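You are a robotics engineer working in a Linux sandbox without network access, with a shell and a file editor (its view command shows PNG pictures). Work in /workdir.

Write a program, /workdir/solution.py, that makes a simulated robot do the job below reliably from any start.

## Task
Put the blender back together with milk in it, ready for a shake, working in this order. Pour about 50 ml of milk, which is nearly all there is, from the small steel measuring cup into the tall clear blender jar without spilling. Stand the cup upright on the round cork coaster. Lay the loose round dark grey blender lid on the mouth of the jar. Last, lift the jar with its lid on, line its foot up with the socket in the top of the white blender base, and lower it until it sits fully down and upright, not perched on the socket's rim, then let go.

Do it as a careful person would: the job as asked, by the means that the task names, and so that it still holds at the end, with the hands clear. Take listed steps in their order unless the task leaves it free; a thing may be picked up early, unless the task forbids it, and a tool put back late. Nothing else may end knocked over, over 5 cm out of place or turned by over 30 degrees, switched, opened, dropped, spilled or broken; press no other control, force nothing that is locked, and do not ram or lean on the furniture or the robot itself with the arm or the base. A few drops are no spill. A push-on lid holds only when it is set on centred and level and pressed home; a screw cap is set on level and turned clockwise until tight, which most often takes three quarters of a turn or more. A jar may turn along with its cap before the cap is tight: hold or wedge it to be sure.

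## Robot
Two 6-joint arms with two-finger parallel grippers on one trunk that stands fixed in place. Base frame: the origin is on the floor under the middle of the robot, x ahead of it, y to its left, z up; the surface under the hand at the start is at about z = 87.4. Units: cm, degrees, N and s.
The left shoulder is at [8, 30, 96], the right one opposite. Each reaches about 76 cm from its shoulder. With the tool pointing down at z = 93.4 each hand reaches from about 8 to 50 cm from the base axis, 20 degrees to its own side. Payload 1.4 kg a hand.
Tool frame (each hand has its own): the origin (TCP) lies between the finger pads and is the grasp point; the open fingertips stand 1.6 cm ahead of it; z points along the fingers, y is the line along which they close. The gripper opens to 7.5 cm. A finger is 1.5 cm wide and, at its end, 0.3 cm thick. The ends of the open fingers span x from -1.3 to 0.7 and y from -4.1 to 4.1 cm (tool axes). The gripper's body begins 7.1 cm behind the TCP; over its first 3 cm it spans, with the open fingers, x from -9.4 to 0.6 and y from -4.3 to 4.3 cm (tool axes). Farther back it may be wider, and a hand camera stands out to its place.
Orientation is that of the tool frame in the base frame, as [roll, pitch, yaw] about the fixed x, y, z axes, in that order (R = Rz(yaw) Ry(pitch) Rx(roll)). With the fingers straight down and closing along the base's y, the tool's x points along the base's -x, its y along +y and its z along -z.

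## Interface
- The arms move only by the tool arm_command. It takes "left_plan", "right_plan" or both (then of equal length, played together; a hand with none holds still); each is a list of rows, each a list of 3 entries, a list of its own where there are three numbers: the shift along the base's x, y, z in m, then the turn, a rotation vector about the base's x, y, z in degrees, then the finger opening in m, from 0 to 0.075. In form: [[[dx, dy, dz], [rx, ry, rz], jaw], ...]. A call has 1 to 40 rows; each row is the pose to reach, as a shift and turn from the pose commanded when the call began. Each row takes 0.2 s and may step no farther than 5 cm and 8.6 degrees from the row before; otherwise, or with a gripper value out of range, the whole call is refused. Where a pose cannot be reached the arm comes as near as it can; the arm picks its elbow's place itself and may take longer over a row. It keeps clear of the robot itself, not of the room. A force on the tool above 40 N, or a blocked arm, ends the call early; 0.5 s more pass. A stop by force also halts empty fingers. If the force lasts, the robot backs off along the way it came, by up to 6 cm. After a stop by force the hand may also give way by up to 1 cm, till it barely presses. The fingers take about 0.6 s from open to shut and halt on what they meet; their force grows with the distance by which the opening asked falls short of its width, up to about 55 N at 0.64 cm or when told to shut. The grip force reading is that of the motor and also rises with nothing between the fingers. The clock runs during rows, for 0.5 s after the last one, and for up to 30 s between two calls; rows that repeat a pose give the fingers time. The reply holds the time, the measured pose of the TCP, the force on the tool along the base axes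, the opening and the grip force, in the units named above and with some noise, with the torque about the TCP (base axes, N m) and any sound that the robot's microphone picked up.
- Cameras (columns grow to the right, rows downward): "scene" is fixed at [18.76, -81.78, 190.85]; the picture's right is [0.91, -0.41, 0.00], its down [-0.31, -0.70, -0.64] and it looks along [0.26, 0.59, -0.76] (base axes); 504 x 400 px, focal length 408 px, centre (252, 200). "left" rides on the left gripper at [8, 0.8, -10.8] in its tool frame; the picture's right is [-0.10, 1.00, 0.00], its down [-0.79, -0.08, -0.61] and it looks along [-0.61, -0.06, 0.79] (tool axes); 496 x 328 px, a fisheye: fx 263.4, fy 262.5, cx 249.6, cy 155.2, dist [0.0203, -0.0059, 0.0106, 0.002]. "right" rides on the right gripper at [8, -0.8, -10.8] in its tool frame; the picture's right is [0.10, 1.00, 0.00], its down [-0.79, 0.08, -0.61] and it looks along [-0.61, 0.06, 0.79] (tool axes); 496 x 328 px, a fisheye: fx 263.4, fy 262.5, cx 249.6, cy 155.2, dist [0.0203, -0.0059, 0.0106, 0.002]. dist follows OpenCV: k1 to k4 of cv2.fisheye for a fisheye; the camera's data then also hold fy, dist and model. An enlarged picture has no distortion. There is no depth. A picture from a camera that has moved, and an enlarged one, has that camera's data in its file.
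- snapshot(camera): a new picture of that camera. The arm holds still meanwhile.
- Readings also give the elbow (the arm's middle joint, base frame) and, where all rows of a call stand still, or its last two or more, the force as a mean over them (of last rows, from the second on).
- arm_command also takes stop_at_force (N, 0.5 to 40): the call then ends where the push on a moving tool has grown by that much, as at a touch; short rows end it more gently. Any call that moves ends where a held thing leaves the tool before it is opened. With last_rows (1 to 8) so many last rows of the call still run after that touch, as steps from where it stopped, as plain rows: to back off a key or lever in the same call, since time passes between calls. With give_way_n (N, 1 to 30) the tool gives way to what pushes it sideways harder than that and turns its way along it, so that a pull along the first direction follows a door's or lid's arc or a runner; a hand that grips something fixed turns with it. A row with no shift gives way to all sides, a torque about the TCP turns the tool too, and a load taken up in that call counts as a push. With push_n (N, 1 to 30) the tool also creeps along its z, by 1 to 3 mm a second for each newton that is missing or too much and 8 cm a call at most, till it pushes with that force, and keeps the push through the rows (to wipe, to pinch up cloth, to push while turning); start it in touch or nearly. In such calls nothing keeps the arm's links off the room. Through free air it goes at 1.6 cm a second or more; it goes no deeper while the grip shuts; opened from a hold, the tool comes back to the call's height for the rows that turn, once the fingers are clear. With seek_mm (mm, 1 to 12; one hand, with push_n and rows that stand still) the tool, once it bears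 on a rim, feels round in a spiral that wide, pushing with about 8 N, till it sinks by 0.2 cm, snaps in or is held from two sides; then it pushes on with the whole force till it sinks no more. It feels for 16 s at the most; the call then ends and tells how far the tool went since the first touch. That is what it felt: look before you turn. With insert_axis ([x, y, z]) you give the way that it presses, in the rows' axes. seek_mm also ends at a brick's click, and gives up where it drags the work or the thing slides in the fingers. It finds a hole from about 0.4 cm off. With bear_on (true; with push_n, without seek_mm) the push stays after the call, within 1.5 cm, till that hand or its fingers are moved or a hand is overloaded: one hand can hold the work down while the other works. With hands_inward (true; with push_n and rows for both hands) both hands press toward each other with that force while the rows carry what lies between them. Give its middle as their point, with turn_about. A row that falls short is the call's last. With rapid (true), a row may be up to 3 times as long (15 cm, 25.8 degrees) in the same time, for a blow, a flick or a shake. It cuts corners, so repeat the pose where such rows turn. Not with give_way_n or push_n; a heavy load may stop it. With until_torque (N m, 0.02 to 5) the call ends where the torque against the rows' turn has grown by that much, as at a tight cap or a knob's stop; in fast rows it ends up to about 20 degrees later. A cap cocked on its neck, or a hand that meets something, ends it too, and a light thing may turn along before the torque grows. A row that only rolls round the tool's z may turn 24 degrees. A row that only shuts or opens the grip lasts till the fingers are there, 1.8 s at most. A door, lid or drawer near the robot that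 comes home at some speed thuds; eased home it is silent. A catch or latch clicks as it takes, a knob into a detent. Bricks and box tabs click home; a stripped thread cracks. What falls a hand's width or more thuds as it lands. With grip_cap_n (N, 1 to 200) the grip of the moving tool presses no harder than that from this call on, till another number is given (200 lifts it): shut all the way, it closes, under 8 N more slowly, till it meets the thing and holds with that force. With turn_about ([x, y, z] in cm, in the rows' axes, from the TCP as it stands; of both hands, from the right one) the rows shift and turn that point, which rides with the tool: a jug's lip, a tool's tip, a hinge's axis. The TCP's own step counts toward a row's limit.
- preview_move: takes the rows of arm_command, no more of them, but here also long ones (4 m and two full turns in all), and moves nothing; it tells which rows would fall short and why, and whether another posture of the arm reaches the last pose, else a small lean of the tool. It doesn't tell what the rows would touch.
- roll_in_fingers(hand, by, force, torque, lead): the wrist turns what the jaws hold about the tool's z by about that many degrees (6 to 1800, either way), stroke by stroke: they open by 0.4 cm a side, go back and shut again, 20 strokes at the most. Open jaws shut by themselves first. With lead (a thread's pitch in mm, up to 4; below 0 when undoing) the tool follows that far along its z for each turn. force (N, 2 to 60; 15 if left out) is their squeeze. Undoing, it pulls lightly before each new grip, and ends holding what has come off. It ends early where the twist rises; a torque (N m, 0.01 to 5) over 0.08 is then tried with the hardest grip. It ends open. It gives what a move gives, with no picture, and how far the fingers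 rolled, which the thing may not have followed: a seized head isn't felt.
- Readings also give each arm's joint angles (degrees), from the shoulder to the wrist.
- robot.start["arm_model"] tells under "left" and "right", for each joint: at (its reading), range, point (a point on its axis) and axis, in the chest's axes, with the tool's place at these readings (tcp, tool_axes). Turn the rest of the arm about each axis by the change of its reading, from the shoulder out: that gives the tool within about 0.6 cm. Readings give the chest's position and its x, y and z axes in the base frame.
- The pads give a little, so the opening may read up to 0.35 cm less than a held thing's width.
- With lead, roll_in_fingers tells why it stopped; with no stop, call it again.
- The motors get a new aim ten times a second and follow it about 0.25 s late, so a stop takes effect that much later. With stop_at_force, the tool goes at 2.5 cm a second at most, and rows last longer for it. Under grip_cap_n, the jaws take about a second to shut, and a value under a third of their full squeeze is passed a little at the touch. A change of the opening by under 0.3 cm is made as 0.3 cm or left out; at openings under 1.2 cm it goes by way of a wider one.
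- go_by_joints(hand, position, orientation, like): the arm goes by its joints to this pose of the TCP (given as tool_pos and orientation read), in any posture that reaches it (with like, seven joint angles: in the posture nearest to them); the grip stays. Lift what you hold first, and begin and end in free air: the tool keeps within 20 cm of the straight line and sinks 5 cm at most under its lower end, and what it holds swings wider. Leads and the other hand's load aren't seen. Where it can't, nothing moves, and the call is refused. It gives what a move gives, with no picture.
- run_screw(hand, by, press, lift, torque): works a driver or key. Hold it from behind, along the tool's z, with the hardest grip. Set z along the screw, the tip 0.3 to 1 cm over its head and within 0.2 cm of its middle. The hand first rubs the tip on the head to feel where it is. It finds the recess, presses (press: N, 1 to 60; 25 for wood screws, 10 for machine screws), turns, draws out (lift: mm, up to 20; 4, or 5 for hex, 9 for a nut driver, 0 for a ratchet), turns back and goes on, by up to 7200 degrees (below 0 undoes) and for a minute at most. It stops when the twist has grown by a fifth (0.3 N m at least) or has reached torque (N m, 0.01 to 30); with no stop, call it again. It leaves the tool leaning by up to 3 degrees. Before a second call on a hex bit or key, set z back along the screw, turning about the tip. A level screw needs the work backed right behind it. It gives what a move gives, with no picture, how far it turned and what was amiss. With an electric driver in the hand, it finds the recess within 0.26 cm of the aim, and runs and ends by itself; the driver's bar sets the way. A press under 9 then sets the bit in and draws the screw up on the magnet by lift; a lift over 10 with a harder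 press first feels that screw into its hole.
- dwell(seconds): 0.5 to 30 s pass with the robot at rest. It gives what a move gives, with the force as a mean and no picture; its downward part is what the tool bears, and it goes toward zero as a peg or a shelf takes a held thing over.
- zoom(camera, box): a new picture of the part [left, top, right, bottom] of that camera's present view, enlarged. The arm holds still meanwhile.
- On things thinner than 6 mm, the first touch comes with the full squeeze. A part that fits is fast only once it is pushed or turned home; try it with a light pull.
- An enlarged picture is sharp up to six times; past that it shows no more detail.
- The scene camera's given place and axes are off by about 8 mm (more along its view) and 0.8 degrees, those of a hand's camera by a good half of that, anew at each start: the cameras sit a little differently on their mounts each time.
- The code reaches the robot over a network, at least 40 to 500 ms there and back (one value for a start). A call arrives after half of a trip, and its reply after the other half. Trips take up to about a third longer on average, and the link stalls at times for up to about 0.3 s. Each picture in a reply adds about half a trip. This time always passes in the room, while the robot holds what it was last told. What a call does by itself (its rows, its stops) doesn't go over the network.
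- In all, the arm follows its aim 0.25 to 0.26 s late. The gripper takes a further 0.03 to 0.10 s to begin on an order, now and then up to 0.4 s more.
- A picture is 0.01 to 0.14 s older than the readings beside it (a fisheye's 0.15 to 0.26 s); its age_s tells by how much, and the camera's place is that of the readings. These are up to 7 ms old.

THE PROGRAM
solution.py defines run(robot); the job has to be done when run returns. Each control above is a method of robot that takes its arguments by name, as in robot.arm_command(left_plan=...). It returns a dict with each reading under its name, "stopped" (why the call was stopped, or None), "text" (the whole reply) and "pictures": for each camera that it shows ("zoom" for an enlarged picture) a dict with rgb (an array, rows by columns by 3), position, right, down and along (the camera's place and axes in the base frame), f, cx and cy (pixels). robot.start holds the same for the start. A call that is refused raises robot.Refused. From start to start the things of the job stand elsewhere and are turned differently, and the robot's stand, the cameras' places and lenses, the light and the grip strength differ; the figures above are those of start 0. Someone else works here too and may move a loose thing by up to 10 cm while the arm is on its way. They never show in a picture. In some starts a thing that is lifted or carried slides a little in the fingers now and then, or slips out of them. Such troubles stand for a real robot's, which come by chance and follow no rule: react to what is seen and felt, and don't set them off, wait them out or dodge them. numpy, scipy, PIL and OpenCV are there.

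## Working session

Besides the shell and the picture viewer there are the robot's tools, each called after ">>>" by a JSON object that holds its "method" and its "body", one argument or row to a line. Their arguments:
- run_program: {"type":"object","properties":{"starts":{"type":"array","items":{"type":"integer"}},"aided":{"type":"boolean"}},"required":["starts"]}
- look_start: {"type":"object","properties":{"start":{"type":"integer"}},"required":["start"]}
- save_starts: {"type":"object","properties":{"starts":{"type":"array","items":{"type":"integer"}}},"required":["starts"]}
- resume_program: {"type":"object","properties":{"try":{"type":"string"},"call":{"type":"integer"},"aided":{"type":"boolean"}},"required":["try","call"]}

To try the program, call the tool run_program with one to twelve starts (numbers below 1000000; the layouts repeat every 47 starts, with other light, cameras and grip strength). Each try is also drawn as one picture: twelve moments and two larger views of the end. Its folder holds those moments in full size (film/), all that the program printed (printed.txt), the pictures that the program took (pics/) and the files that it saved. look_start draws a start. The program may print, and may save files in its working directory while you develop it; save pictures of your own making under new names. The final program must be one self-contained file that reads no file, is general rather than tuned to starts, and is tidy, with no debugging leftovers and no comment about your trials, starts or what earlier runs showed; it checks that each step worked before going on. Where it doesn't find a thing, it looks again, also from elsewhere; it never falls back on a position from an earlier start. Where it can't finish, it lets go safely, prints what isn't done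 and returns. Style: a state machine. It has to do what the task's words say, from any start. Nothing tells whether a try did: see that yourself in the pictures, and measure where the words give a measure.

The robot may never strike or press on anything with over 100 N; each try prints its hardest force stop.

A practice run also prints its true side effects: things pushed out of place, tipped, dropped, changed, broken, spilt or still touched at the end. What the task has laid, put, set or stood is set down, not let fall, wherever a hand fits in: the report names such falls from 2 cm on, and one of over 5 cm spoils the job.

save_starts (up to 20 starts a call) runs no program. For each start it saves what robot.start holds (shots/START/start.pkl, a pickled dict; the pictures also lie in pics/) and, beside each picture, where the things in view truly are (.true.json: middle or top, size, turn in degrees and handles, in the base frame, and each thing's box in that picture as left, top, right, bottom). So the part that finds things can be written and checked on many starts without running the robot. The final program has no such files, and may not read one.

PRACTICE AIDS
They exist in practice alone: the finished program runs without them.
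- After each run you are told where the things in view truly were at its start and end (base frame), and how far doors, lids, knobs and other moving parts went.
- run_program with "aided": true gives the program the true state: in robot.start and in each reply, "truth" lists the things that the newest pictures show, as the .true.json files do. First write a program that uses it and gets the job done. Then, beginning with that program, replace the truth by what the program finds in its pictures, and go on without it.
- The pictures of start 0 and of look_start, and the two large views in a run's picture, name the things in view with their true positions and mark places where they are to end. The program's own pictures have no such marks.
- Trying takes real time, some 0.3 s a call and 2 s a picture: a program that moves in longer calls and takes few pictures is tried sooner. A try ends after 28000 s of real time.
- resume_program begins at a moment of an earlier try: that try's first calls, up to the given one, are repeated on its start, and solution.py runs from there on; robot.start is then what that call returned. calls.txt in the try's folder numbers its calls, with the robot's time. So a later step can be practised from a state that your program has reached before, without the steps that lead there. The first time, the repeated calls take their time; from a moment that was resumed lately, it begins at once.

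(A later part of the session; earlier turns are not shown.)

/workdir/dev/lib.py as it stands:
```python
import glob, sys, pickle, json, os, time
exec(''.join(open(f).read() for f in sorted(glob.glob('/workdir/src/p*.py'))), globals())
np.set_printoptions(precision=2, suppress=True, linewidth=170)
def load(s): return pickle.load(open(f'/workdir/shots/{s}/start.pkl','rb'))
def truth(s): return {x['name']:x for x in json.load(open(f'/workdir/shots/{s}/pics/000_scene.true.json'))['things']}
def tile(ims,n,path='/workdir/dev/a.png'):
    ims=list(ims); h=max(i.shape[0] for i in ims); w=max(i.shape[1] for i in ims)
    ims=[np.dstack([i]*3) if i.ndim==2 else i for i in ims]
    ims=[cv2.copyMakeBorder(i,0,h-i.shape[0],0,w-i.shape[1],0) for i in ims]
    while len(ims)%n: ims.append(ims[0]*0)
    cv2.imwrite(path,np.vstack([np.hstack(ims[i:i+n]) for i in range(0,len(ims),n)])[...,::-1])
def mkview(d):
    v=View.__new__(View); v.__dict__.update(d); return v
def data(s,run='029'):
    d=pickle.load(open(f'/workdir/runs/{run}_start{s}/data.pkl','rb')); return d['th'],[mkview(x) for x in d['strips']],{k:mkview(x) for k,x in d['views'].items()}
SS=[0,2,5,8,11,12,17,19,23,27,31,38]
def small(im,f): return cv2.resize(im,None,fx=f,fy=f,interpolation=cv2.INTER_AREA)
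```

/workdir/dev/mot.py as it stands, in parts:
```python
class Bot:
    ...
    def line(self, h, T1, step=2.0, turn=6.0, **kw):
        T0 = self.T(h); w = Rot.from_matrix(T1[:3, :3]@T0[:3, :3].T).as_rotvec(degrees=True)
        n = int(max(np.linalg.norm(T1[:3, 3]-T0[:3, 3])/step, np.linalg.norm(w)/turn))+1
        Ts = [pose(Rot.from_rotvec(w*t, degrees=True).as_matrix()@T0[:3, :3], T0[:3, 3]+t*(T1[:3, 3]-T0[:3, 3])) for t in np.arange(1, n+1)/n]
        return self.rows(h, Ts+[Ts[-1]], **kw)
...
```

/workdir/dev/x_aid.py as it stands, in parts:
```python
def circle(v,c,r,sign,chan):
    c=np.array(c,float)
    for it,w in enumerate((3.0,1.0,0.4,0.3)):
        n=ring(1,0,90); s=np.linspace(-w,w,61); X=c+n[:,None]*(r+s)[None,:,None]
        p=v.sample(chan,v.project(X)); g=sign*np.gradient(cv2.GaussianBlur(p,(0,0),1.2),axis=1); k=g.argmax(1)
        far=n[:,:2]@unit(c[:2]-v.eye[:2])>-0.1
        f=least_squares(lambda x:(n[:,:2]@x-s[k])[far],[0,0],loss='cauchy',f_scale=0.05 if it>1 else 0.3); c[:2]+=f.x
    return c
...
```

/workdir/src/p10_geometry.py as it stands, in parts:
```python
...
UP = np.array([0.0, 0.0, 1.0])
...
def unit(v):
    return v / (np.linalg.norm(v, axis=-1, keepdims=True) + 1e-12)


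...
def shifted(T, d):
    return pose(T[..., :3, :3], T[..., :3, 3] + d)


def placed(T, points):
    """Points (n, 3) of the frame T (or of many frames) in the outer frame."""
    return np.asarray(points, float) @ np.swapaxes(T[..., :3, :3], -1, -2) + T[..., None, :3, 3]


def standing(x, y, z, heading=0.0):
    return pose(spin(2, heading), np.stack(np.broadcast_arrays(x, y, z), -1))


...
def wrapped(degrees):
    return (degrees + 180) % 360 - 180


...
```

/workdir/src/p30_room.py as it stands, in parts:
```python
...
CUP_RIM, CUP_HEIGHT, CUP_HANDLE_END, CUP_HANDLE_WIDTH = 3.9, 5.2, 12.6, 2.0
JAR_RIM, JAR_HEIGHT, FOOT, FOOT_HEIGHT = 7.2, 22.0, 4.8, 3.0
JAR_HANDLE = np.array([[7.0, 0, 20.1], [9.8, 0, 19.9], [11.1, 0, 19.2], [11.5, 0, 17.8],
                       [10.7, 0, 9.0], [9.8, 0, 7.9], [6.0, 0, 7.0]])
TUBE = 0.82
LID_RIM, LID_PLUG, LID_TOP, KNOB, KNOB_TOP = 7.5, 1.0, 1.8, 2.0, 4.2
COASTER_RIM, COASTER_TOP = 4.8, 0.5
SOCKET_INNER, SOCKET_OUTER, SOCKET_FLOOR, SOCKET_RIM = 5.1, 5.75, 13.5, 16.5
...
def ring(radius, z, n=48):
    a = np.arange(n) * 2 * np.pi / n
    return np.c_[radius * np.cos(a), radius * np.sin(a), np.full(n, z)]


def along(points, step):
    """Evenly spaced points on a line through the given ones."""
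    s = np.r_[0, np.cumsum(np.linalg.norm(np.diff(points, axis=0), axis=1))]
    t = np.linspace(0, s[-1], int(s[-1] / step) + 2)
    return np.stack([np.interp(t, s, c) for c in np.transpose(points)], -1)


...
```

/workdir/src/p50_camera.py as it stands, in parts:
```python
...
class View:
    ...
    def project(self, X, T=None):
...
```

View /workdir/dev/a.png

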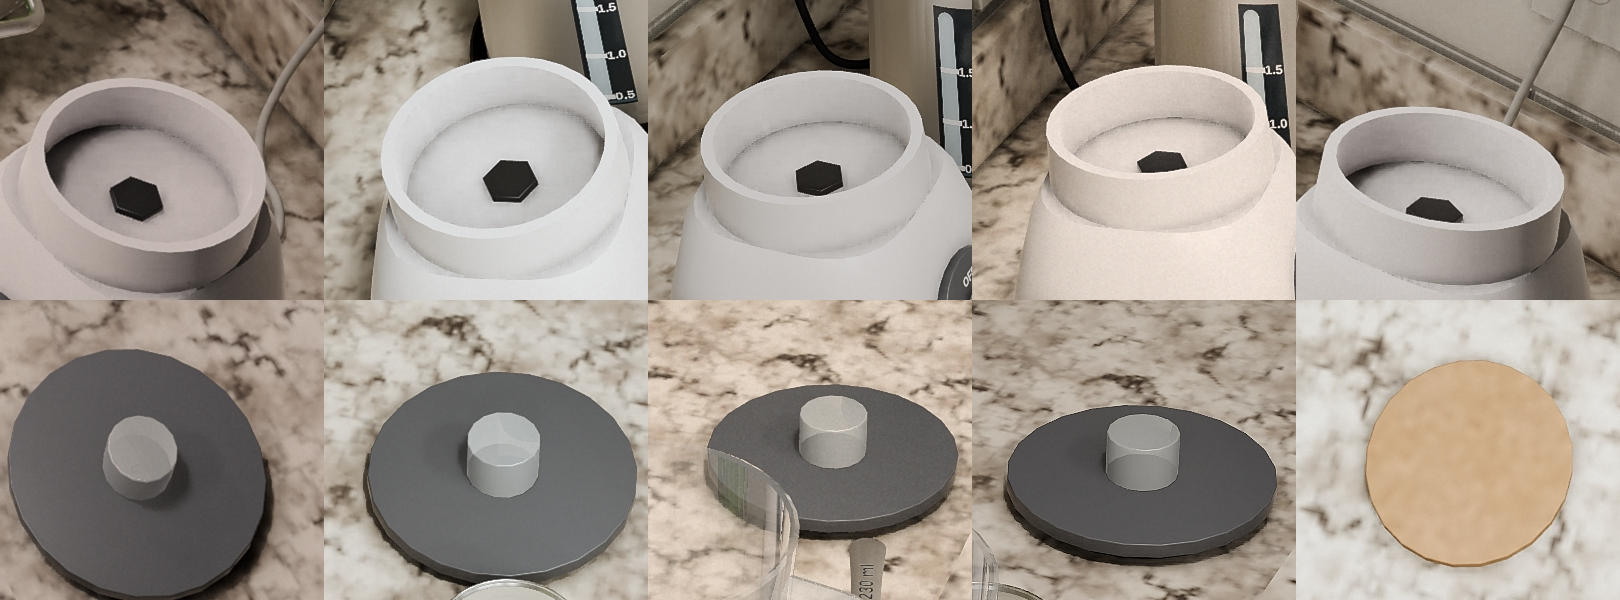

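View /workdir/dev/b.png

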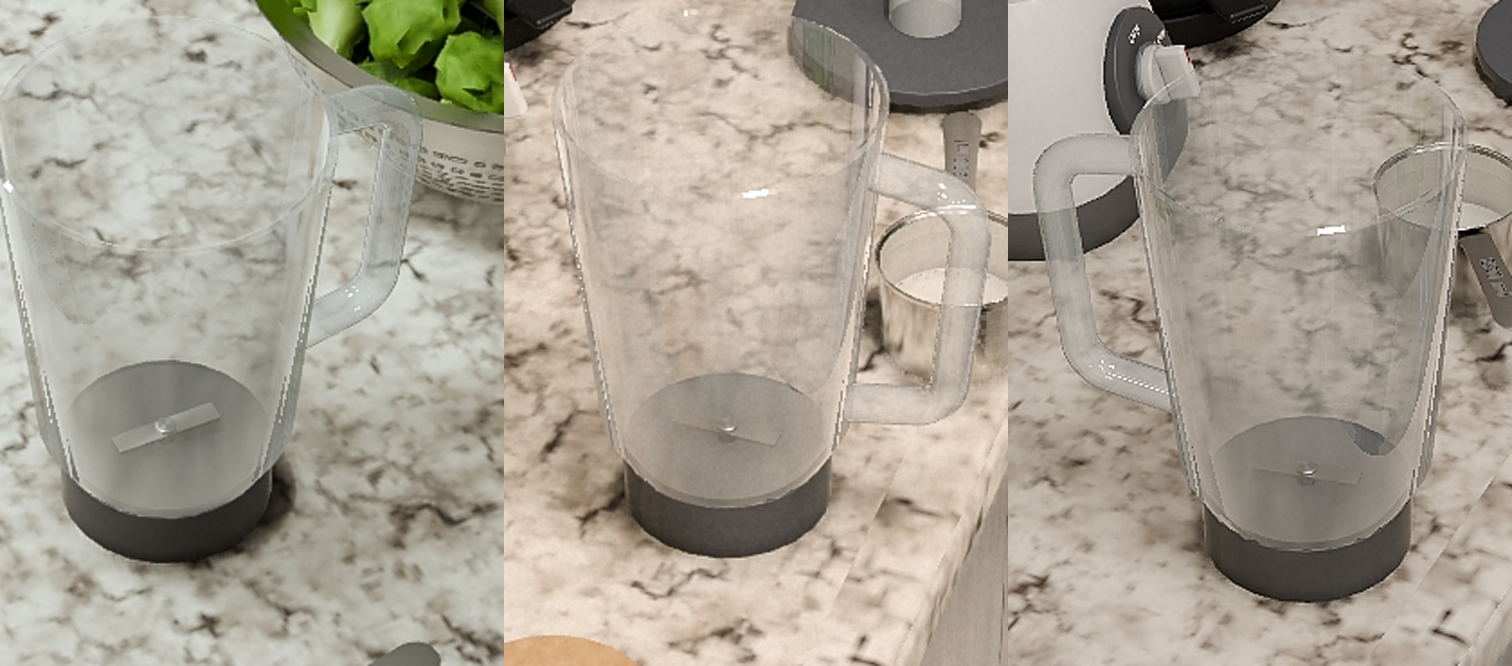

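```bash
cd /workdir; cat > src/p60_outlines.py <<'E'
# ---------------------------------------------------------------- finding things by their outlines


def edge(points, thick=0.0, seen_from=(0, 0), dark=0.0, weight=1.0):
    """Rows of an outline. Each holds a place and its direction, the offset from there to the silhouette
    of a round body, two directions from which the edge shows, the side that is darker, and a weight."""
    columns = [points, unit(np.gradient(points, axis=0)), *seen_from]
    numbers = np.broadcast_arrays(thick, dark * weight, weight * (dark == 0), points[:, 0])[:3]
    return np.c_[np.hstack([np.broadcast_to(c, points.shape) for c in columns]), np.transpose(numbers)]


def hoop(radius, z, half=0, above=0, step=0.6, **kind):
    """A level circle, or its near (1) or far (-1) half, as seen from above (1) or below (-1)."""
    n = int(2 * np.pi * radius / step)
    return edge(ring(radius, z, n), seen_from=(half * ring(1, 0, n), above * UP), **kind)


def flanks(line, radius, step=0.6, dark=0.0, **kind):
    """Both silhouettes of a round body along a line."""
    rows = along(np.c_[line, np.broadcast_to(radius, len(line))], step)
    return np.vstack([edge(rows[:, :3], s * rows[:, 3], dark=s * dark, **kind) for s in (1, -1)])


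def upright_line(*heights):
    return np.outer(heights, UP)


CUP_HANDLE = along([[5.2, -0.72, 5.0], [11.6, -1.0, 5.0], [12.3, -0.7, 5.0], [12.6, 0, 5.0],
                    [12.3, 0.7, 5.0], [11.6, 1.0, 5.0], [5.2, 0.72, 5.0]], 0.4)
FOOT_OUTLINE = np.vstack([hoop(FOOT, 0, half=1, above=1, dark=1, step=0.4), flanks(upright_line(0.2, 2.2), FOOT, dark=1),
                          hoop(FOOT, FOOT_HEIGHT, half=-1, above=1, dark=1)])
WALL_OUTLINE = flanks(upright_line(6, 21.5), [5.9, JAR_RIM])
LID_OUTLINE = np.vstack([hoop(LID_RIM, LID_TOP, half=-1, above=1, dark=1), hoop(LID_RIM, LID_TOP, half=1, above=1),
                         hoop(LID_RIM, LID_PLUG, half=1, above=1, weight=0.5), hoop(KNOB, KNOB_TOP, above=1)])

# For each thing the part that looks the same from all round, and the part that tells its heading.
OUTLINES = {
    "cup": (np.vstack([hoop(3.8, CUP_HEIGHT, step=0.35), hoop(3.55, 0.1, half=1, weight=0.5)]), edge(CUP_HANDLE)),
    "jar": (np.vstack([FOOT_OUTLINE, WALL_OUTLINE, hoop(7.1, JAR_HEIGHT)]), flanks(JAR_HANDLE, TUBE, 0.4)),
    "lid": (LID_OUTLINE, None),
    "coaster": (hoop(COASTER_RIM, COASTER_TOP, step=0.4), None),
    "base": (np.vstack([hoop(SOCKET_INNER, SOCKET_RIM), hoop(SOCKET_OUTER, SOCKET_RIM),
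                        hoop(SOCKET_INNER, SOCKET_FLOOR, half=-1, weight=0.5)]), None),
}


class Edges:
    """The direction of the edges in a view, whatever their contrast, sharp ones first."""

    def __init__(self, view, hiding=()):
        self.view, self.blurred = view, {}
        log = np.log(view.rgb.astype(np.float32) + 12)
        grey, colour = log.mean(2), cv2.GaussianBlur(log[..., 0] - log[..., 2], (0, 0), 1.0)
        fine = cv2.GaussianBlur(grey, (0, 0), S0) - HP * cv2.GaussianBlur(grey, (0, 0), S1)
        slopes = [cv2.Scharr(c, -1, 1, 0) + 1j * cv2.Scharr(c, -1, 0, 1) for c in (fine, CW * colour, grey)]
        power = np.abs(slopes[0]) ** 2 + np.abs(slopes[1]) ** 2
        either = (slopes[0] ** 2 + slopes[1] ** 2) / (power + EPS * np.median(power))
        signed = slopes[2] / np.sqrt(np.abs(slopes[2]) ** 2 + 4 * np.median(np.abs(slopes[2]) ** 2))
        self.maps = np.dstack([either.real, either.imag, signed.real, signed.imag]).astype(np.float32)
        self.free = np.ones(grey.shape, np.float32)

    def lookup(self, uv, blur):
        if blur not in self.blurred:
            soft = cv2.GaussianBlur(self.maps, (0, 0), blur)
            self.blurred[blur] = np.pad(np.dstack([soft * self.free[..., None], self.free]), ((1, 1), (1, 1), (0, 0)))
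        u, v = (np.clip(uv[..., i] + 1.5, 0, self.view.size[i] + 1).astype(int) for i in (0, 1))
        return self.blurred[blur][v, u]

    def match(self, outline, T, blur):
        """Summed agreement of the outline at the poses T with the edges, and the summed weight that shows."""
        view, R = self.view, np.swapaxes(T[..., :3, :3], -1, -2)
        X, way = placed(T, outline[:, :3]), outline[:, 3:6] @ R
        to_eye = ((view.eye - T[..., None, :3, 3]) @ T[..., :3, :3]) - outline[:, :3]
        shows = ((to_eye * outline[:, 6:9]).sum(-1) >= 0) & ((to_eye * outline[:, 9:12]).sum(-1) >= 0)
        X = X + outline[:, 12:13] * unit(np.cross(way, view.eye - X))
        uv = view.project(X)
        dx, dy = np.moveaxis(unit(view.project(X + 0.05 * way) - uv), -1, 0)
        c, s, gx, gy, free = np.moveaxis(self.lookup(uv, blur), -1, 0)
        dark, plain = outline[:, 13] * shows, outline[:, 14] * shows
        agreement = plain * (c * (dy * dy - dx * dx) - 2 * s * dx * dy) + dark * (gy * dx - gx * dy)
        return agreement.sum(-1), ((plain + np.abs(dark)) * free).sum(-1)


S0,S1,HP,CW,EPS=0.5,1.5,0.8,1.0,2.0
E
cd dev; cat >> lib.py <<'E'
def draw(view,outline,T,f=2,col=(255,0,0),im=None):
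    im=cv2.resize(view.rgb,None,fx=f,fy=f,interpolation=cv2.INTER_CUBIC) if im is None else im
    X=placed(T,outline[:,:3]); way=outline[:,3:6]@T[:3,:3].T; te=(view.eye-T[:3,3])@T[:3,:3]-outline[:,:3]
    sh=((te*outline[:,6:9]).sum(-1)>=0)&((te*outline[:,9:12]).sum(-1)>=0); X=X+outline[:,12:13]*unit(np.cross(way,view.eye-X))
    for u,v in (view.project(X)[sh]+0.5)*f-0.5: cv2.circle(im,(int(u*16),int(v*16)),12,col,-1,cv2.LINE_AA,4)
    return im
def whole(name): return np.vstack([o for o in OUTLINES[name] if o is not None])
E
cat > v1.py <<'E'
from lib import *
D=[data(s) for s in SS]; res={}
def best(E,name,T0,span=3.0):
    o=OUTLINES[name][0]; g=np.stack(np.meshgrid(*[np.arange(-span,span,0.12)]*2,[0]),-1).reshape(-1,3)
    a,w=E.match(o,shifted(T0,g),1.0); T=shifted(T0,g[a.argmax()]); far=np.linalg.norm(g-g[a.argmax()],axis=1)>1.2; second=(a/w)[far].max()
    g=np.stack(np.meshgrid(*[np.arange(-.15,.16,0.03)]*2,[0]),-1).reshape(-1,3); a,w=E.match(o,shifted(T,g),0.7); T=shifted(T,g[a.argmax()]); out=[(a/w).max(),second]
    if OUTLINES[name][1] is not None:
        h=np.arange(-180,180,.5); a,w=E.match(OUTLINES[name][1],T@standing(0,0,0,h),0.8); i=a.argmax(); T=T@standing(0,0,0,h[i]); out+=[h[i],(a/w)[i],(a/w)[np.abs(wrapped(h-h[i]))>8].max()]
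    return T,out
if __name__=='__main__':
  for name in OUTLINES:
    for s,(th,strips,views) in zip(SS,D):
        T,out=best(Edges(views[name]),name,th[name]); res[s,name]=T
        if name in('cup','jar'): print(name,s,(T-th[name])[:2,3],np.array(out))
        else: print(name if s==0 else '',np.array(out),end='')
    print()
  pickle.dump(res,open('v1.pkl','wb'))
  tile([draw(D[i][2]['jar'],whole('jar'),res[SS[i],'jar'])[40:780,240:800] for i in (3,5,1)],3,'a.png')
E
time python v1.py
```

```text
cup 0 [-1.98 -0.48] [ 0.71  0.23 -1.    0.62  0.19]
cup 2 [-0.84  0.93] [0.68 0.22 2.   0.76 0.36]
cup 5 [-1.59  0.36] [0.68 0.32 0.5  0.79 0.25]
cup 8 [-1.14  1.65] [0.77 0.39 0.5  0.71 0.25]
cup 11 [-0.18 -0.06] [0.6  0.15 4.   0.72 0.35]
cup 12 [-0.48 -1.14] [ 0.59  0.19 -1.    0.35  0.27]
cup 17 [-2.25 -0.87] [ 0.67  0.15 -1.5   0.64  0.24]
cup 19 [0.99 0.03] [0.68 0.36 0.   0.72 0.2 ]
cup 23 [-0.39  0.84] [0.52 0.16 1.   0.62 0.4 ]
cup 27 [-0.66  0.45] [ 0.65  0.29 -1.    0.76  0.26]
cup 31 [0.   0.72] [ 0.68  0.28 -0.5   0.76  0.27]
cup 38 [-2.22  0.63] [0.71 0.25 1.   0.57 0.22]

jar 0 [-1.68 -0.54] [0.38 0.22 1.   0.4  0.17]
jar 2 [-0.54  0.57] [0.46 0.18 0.5  0.32 0.14]
jar 5 [-1.95  0.24] [0.38 0.2  0.   0.34 0.15]
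jar 8 [-1.05  1.38] [0.34 0.22 2.   0.21 0.17]
jar 11 [-0.18  0.03] [0.42 0.23 0.   0.44 0.2 ]
jar 12 [-0.42 -1.23] [0.42 0.23 0.   0.5  0.15]
jar 17 [-1.92 -0.87] [0.36 0.21 0.   0.36 0.13]
jar 19 [ 0.93 -0.39] [0.46 0.15 0.5  0.37 0.19]
jar 23 [-0.54  0.36] [ 0.43  0.25 -0.5   0.29  0.15]
jar 27 [-0.9   0.27] [0.39 0.17 0.5  0.28 0.12]
jar 31 [0.33 0.72] [ 0.46  0.2  -1.    0.3   0.12]
jar 38 [-2.67  0.33] [0.47 0.2  0.5  0.42 0.19]

lid [0.68 0.2 ] [0.66 0.21] [0.61 0.17] [0.75 0.31] [0.78 0.26] [0.63 0.18] [0.57 0.28] [0.62 0.19] [0.55 0.29] [0.64 0.15] [0.73 0.21] [0.62 0.17]
coaster [0.81 0.19] [0.95 0.16] [0.86 0.31] [0.93 0.26] [0.95 0.18] [0.93 0.17] [0.67 0.19] [0.93 0.15] [0.91 0.16] [0.91 0.22] [0.85 0.15] [0.55 0.17]
base [0.52 0.18] [0.53 0.19] [0.56 0.21] [0.45 0.25] [0.52 0.24] [0.44 0.22] [0.49 0.19] [0.56 0.21] [0.58 0.19] [0.52 0.19] [0.58 0.24] [0.56 0.16]
real	0m8.447s
user	0m7.912s
sys	0m0.716s
```

View /workdir/dev/a.png

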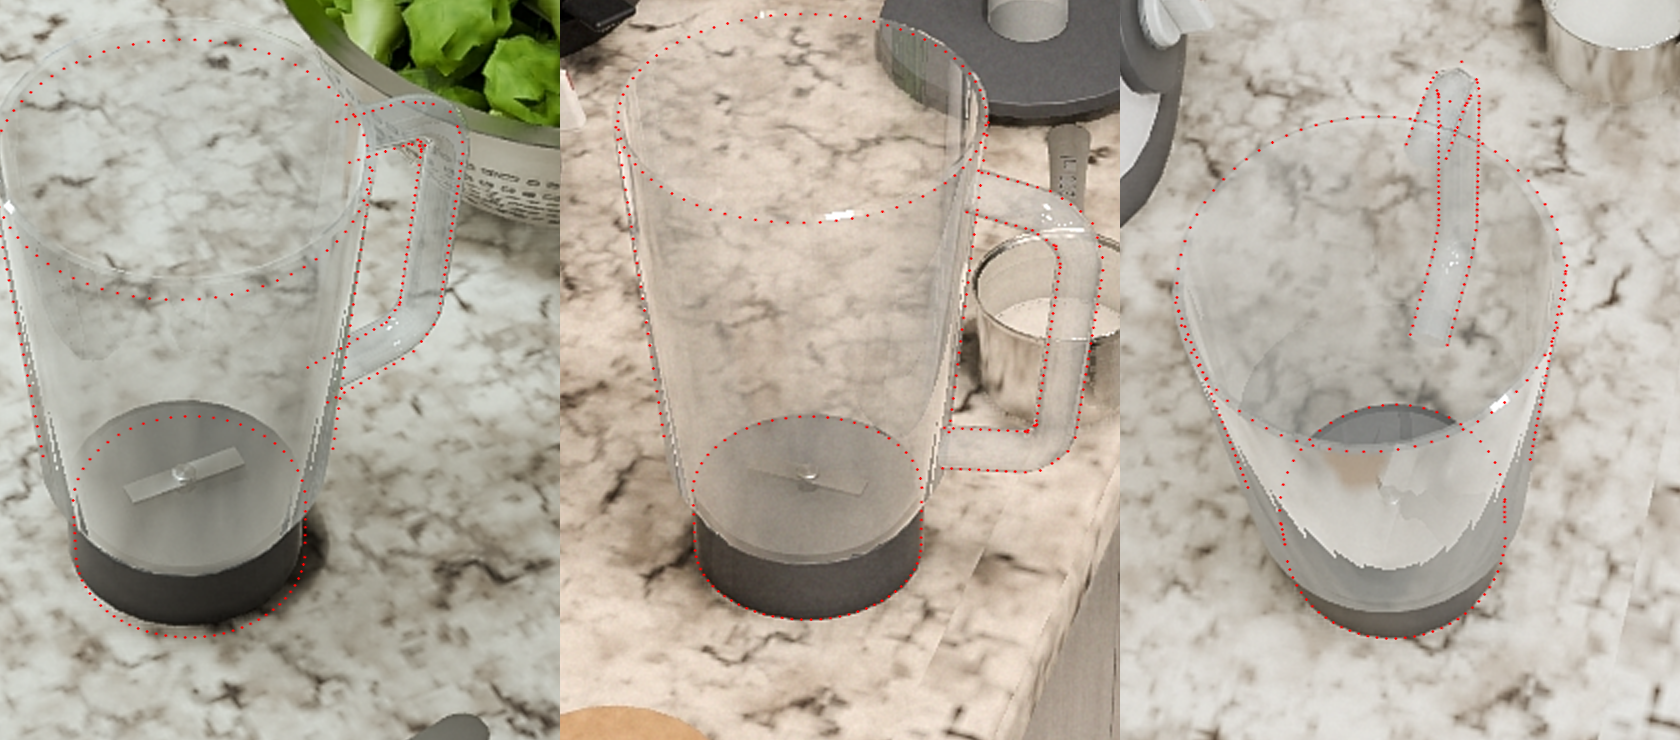

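```bash
cd /workdir/dev; cat > v2.py <<'E'
from lib import *
D=[data(s) for s in SS]; res=pickle.load(open('v1.pkl','rb'))
def hough(name,rs,zs,kind):
    H=np.zeros((len(zs),len(rs))); 
    for s,(th,st,v) in zip(SS,D):
        if name=='jar' and s==8: continue
        E=Edges(v[name])
        for j,r in enumerate(rs):
            o=hoop(r,0,step=r*0.08,**kind) if kind is not None else flanks(upright_line(-.6,.6),r,0.2)
            a,w=E.match(o,shifted(res[s,name],zs[:,None]*UP),0.5); H[:,j]+=a/(w+1e-6)/12
    return H
def peaks(H,rs,zs,n=6):
    m=(H==maximum_filter(H,5)); i=np.argwhere(m); i=i[np.argsort(-H[m])][:n]; return ' '.join('(r%.2f z%.2f %.2f)'%(rs[b],zs[a],H[a,b]) for a,b in i)
for name,rs,zs in (('jar',np.arange(4.2,6.4,.04),np.arange(-.6,5,.05)),('jar',np.arange(6.5,7.8,.04),np.arange(21,23,.05)),('cup',np.arange(3,4.3,.03),np.arange(-.4,5.8,.05)),('lid',np.arange(6,8,.04),np.arange(-.4,2.6,.05)),('lid',np.arange(1.6,2.4,.03),np.arange(1,5,.05)),('base',np.arange(4.6,6.2,.03),np.arange(13,17.2,.05)),('coaster',np.arange(4.4,5.2,.03),np.arange(-.3,1,.05))):
    for half in (1,-1): print(name,half,peaks(hough(name,rs,zs,dict(half=half)),rs,zs,4))
rs=np.arange(4.4,7.8,.03); zs=np.arange(1,22,1.5); H=hough('jar',rs,zs,None)
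for z,h in zip(zs,H):
    i=np.flatnonzero(h==maximum_filter(h,5)); i=i[np.argsort(-h[i])][:2]; print(z,rs[i],h[i],end=' | ')
E
python v2.py
```

```text
jar 1 (r4.72 z-0.10 0.66) (r4.84 z3.15 0.61) (r5.00 z3.50 0.59) (r5.60 z4.50 0.58)
jar -1 (r4.84 z2.95 0.43) (r4.72 z3.15 0.42) (r5.56 z4.55 0.09) (r5.64 z3.90 0.09)
jar 1 (r6.62 z21.55 0.32) (r7.22 z22.45 0.27) (r7.02 z22.30 0.27) (r6.98 z21.00 0.17)
jar -1 (r7.10 z22.05 0.33) (r7.18 z21.85 0.33) (r6.58 z22.70 0.28) (r6.74 z22.70 0.27)
cup 1 (r3.78 z5.10 0.74) (r3.00 z4.05 0.31) (r3.60 z0.40 0.31) (r3.51 z0.15 0.31)
cup -1 (r3.81 z5.25 0.70) (r3.54 z2.15 0.50) (r3.00 z2.85 0.37) (r3.99 z0.35 0.16)
lid 1 (r7.44 z1.70 0.83) (r7.32 z0.90 0.75) (r7.00 z0.05 0.62) (r6.72 z2.50 0.02)
lid -1 (r7.40 z1.65 0.76) (r7.80 z2.55 0.08) (r7.92 z2.40 0.08) (r7.92 z2.55 0.08)
lid 1 (r2.02 z1.85 0.69) (r1.96 z4.30 0.67) (r2.05 z3.30 0.20)
lid -1 (r1.93 z4.30 0.80) (r2.02 z1.80 0.37) (r2.08 z2.50 0.19) (r2.29 z4.95 0.06)
base 1 (r5.14 z16.50 0.61) (r5.77 z16.55 0.49) (r5.92 z13.50 0.43) (r5.65 z17.15 0.30)
base -1 (r5.77 z16.45 0.80) (r5.17 z17.15 0.47) (r5.14 z16.55 0.43) (r5.02 z13.75 0.30)
coaster 1 (r4.76 z0.45 0.85)
coaster -1 (r4.76 z0.55 0.89) (r5.09 z0.90 0.05) (r4.43 z-0.30 0.03)
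1.0 [4.73 5.24] [0.33 0.16] | 2.5 [4.76 4.4 ] [0.35 0.34] | 4.0 [4.79 4.67] [0.4 0.4] | 5.5 [5.84 5.18] [0.42 0.39] | 7.0 [6.02 5.54] [0.44 0.42] | 8.5 [6.14 5.66] [0.51 0.43] | 10.0 [6.23 5.84] [0.47 0.44] | 11.5 [6.38 5.96] [0.46 0.38] | 13.0 [6.5  6.26] [0.5  0.38] | 14.5 [6.59 6.41] [0.53 0.38] | 16.0 [6.68 6.53] [0.44 0.38] | 17.5 [6.86 6.71] [0.41 0.4 ] | 19.0 [6.65 6.98] [0.44 0.38] | 20.5 [6.65 6.47] [0.41 0.36] | 
```

```bash
cd /workdir/dev; cat > v3.py <<'E'
from lib import *
D=[data(s) for s in SS]; res=pickle.load(open('v1.pkl','rb')); ims=[]
zs=np.arange(0.3,3,.04)
for s,(th,st,v) in zip(SS,D):
    E=Edges(v['cup']); T=res[s,'cup']; out=[]
    for r in (3.55,3.7):
        a,w=E.match(hoop(r,0,half=-1,step=.2),shifted(T,zs[:,None]*UP),0.5); out+=[zs[a.argmax()],(a/w).max()]
    print(s,np.array(out),'elev %.0f'%np.degrees(np.arcsin(unit(v['cup'].eye-T[:3,3])[2])))
    if s in (2,5,8,38):
        im=draw(v['cup'],np.vstack([hoop(3.65,1.4,step=.5),hoop(3.8,5.17,step=.5),edge(CUP_HANDLE)]),T,4); u,w=(v['cup'].project(placed(T,[[1.5,0,3.5]]))[0]*4).astype(int); ims.append(im[max(w-380,0):w+380,max(u-400,0):u+400])
tile(ims,2); im=cv2.imread('a.png'); cv2.imwrite('a.png',small(im,0.75))
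E
python v3.py
```

```text
0 [1.62 0.64 1.66 0.62] elev 60
2 [2.22 0.76 1.94 0.69] elev 54
5 [1.78 0.64 1.34 0.66] elev 65
8 [2.18 0.68 1.9  0.71] elev 55
11 [2.18 0.5  1.98 0.49] elev 46
12 [2.06 0.3  1.94 0.32] elev 39
17 [1.78 0.49 1.62 0.48] elev 44
19 [2.26 0.73 1.98 0.72] elev 54
23 [1.94 0.3  1.82 0.24] elev 36
27 [1.82 0.67 1.46 0.64] elev 65
31 [1.9  0.74 1.7  0.65] elev 56
38 [1.78 0.75 1.46 0.68] elev 66
```

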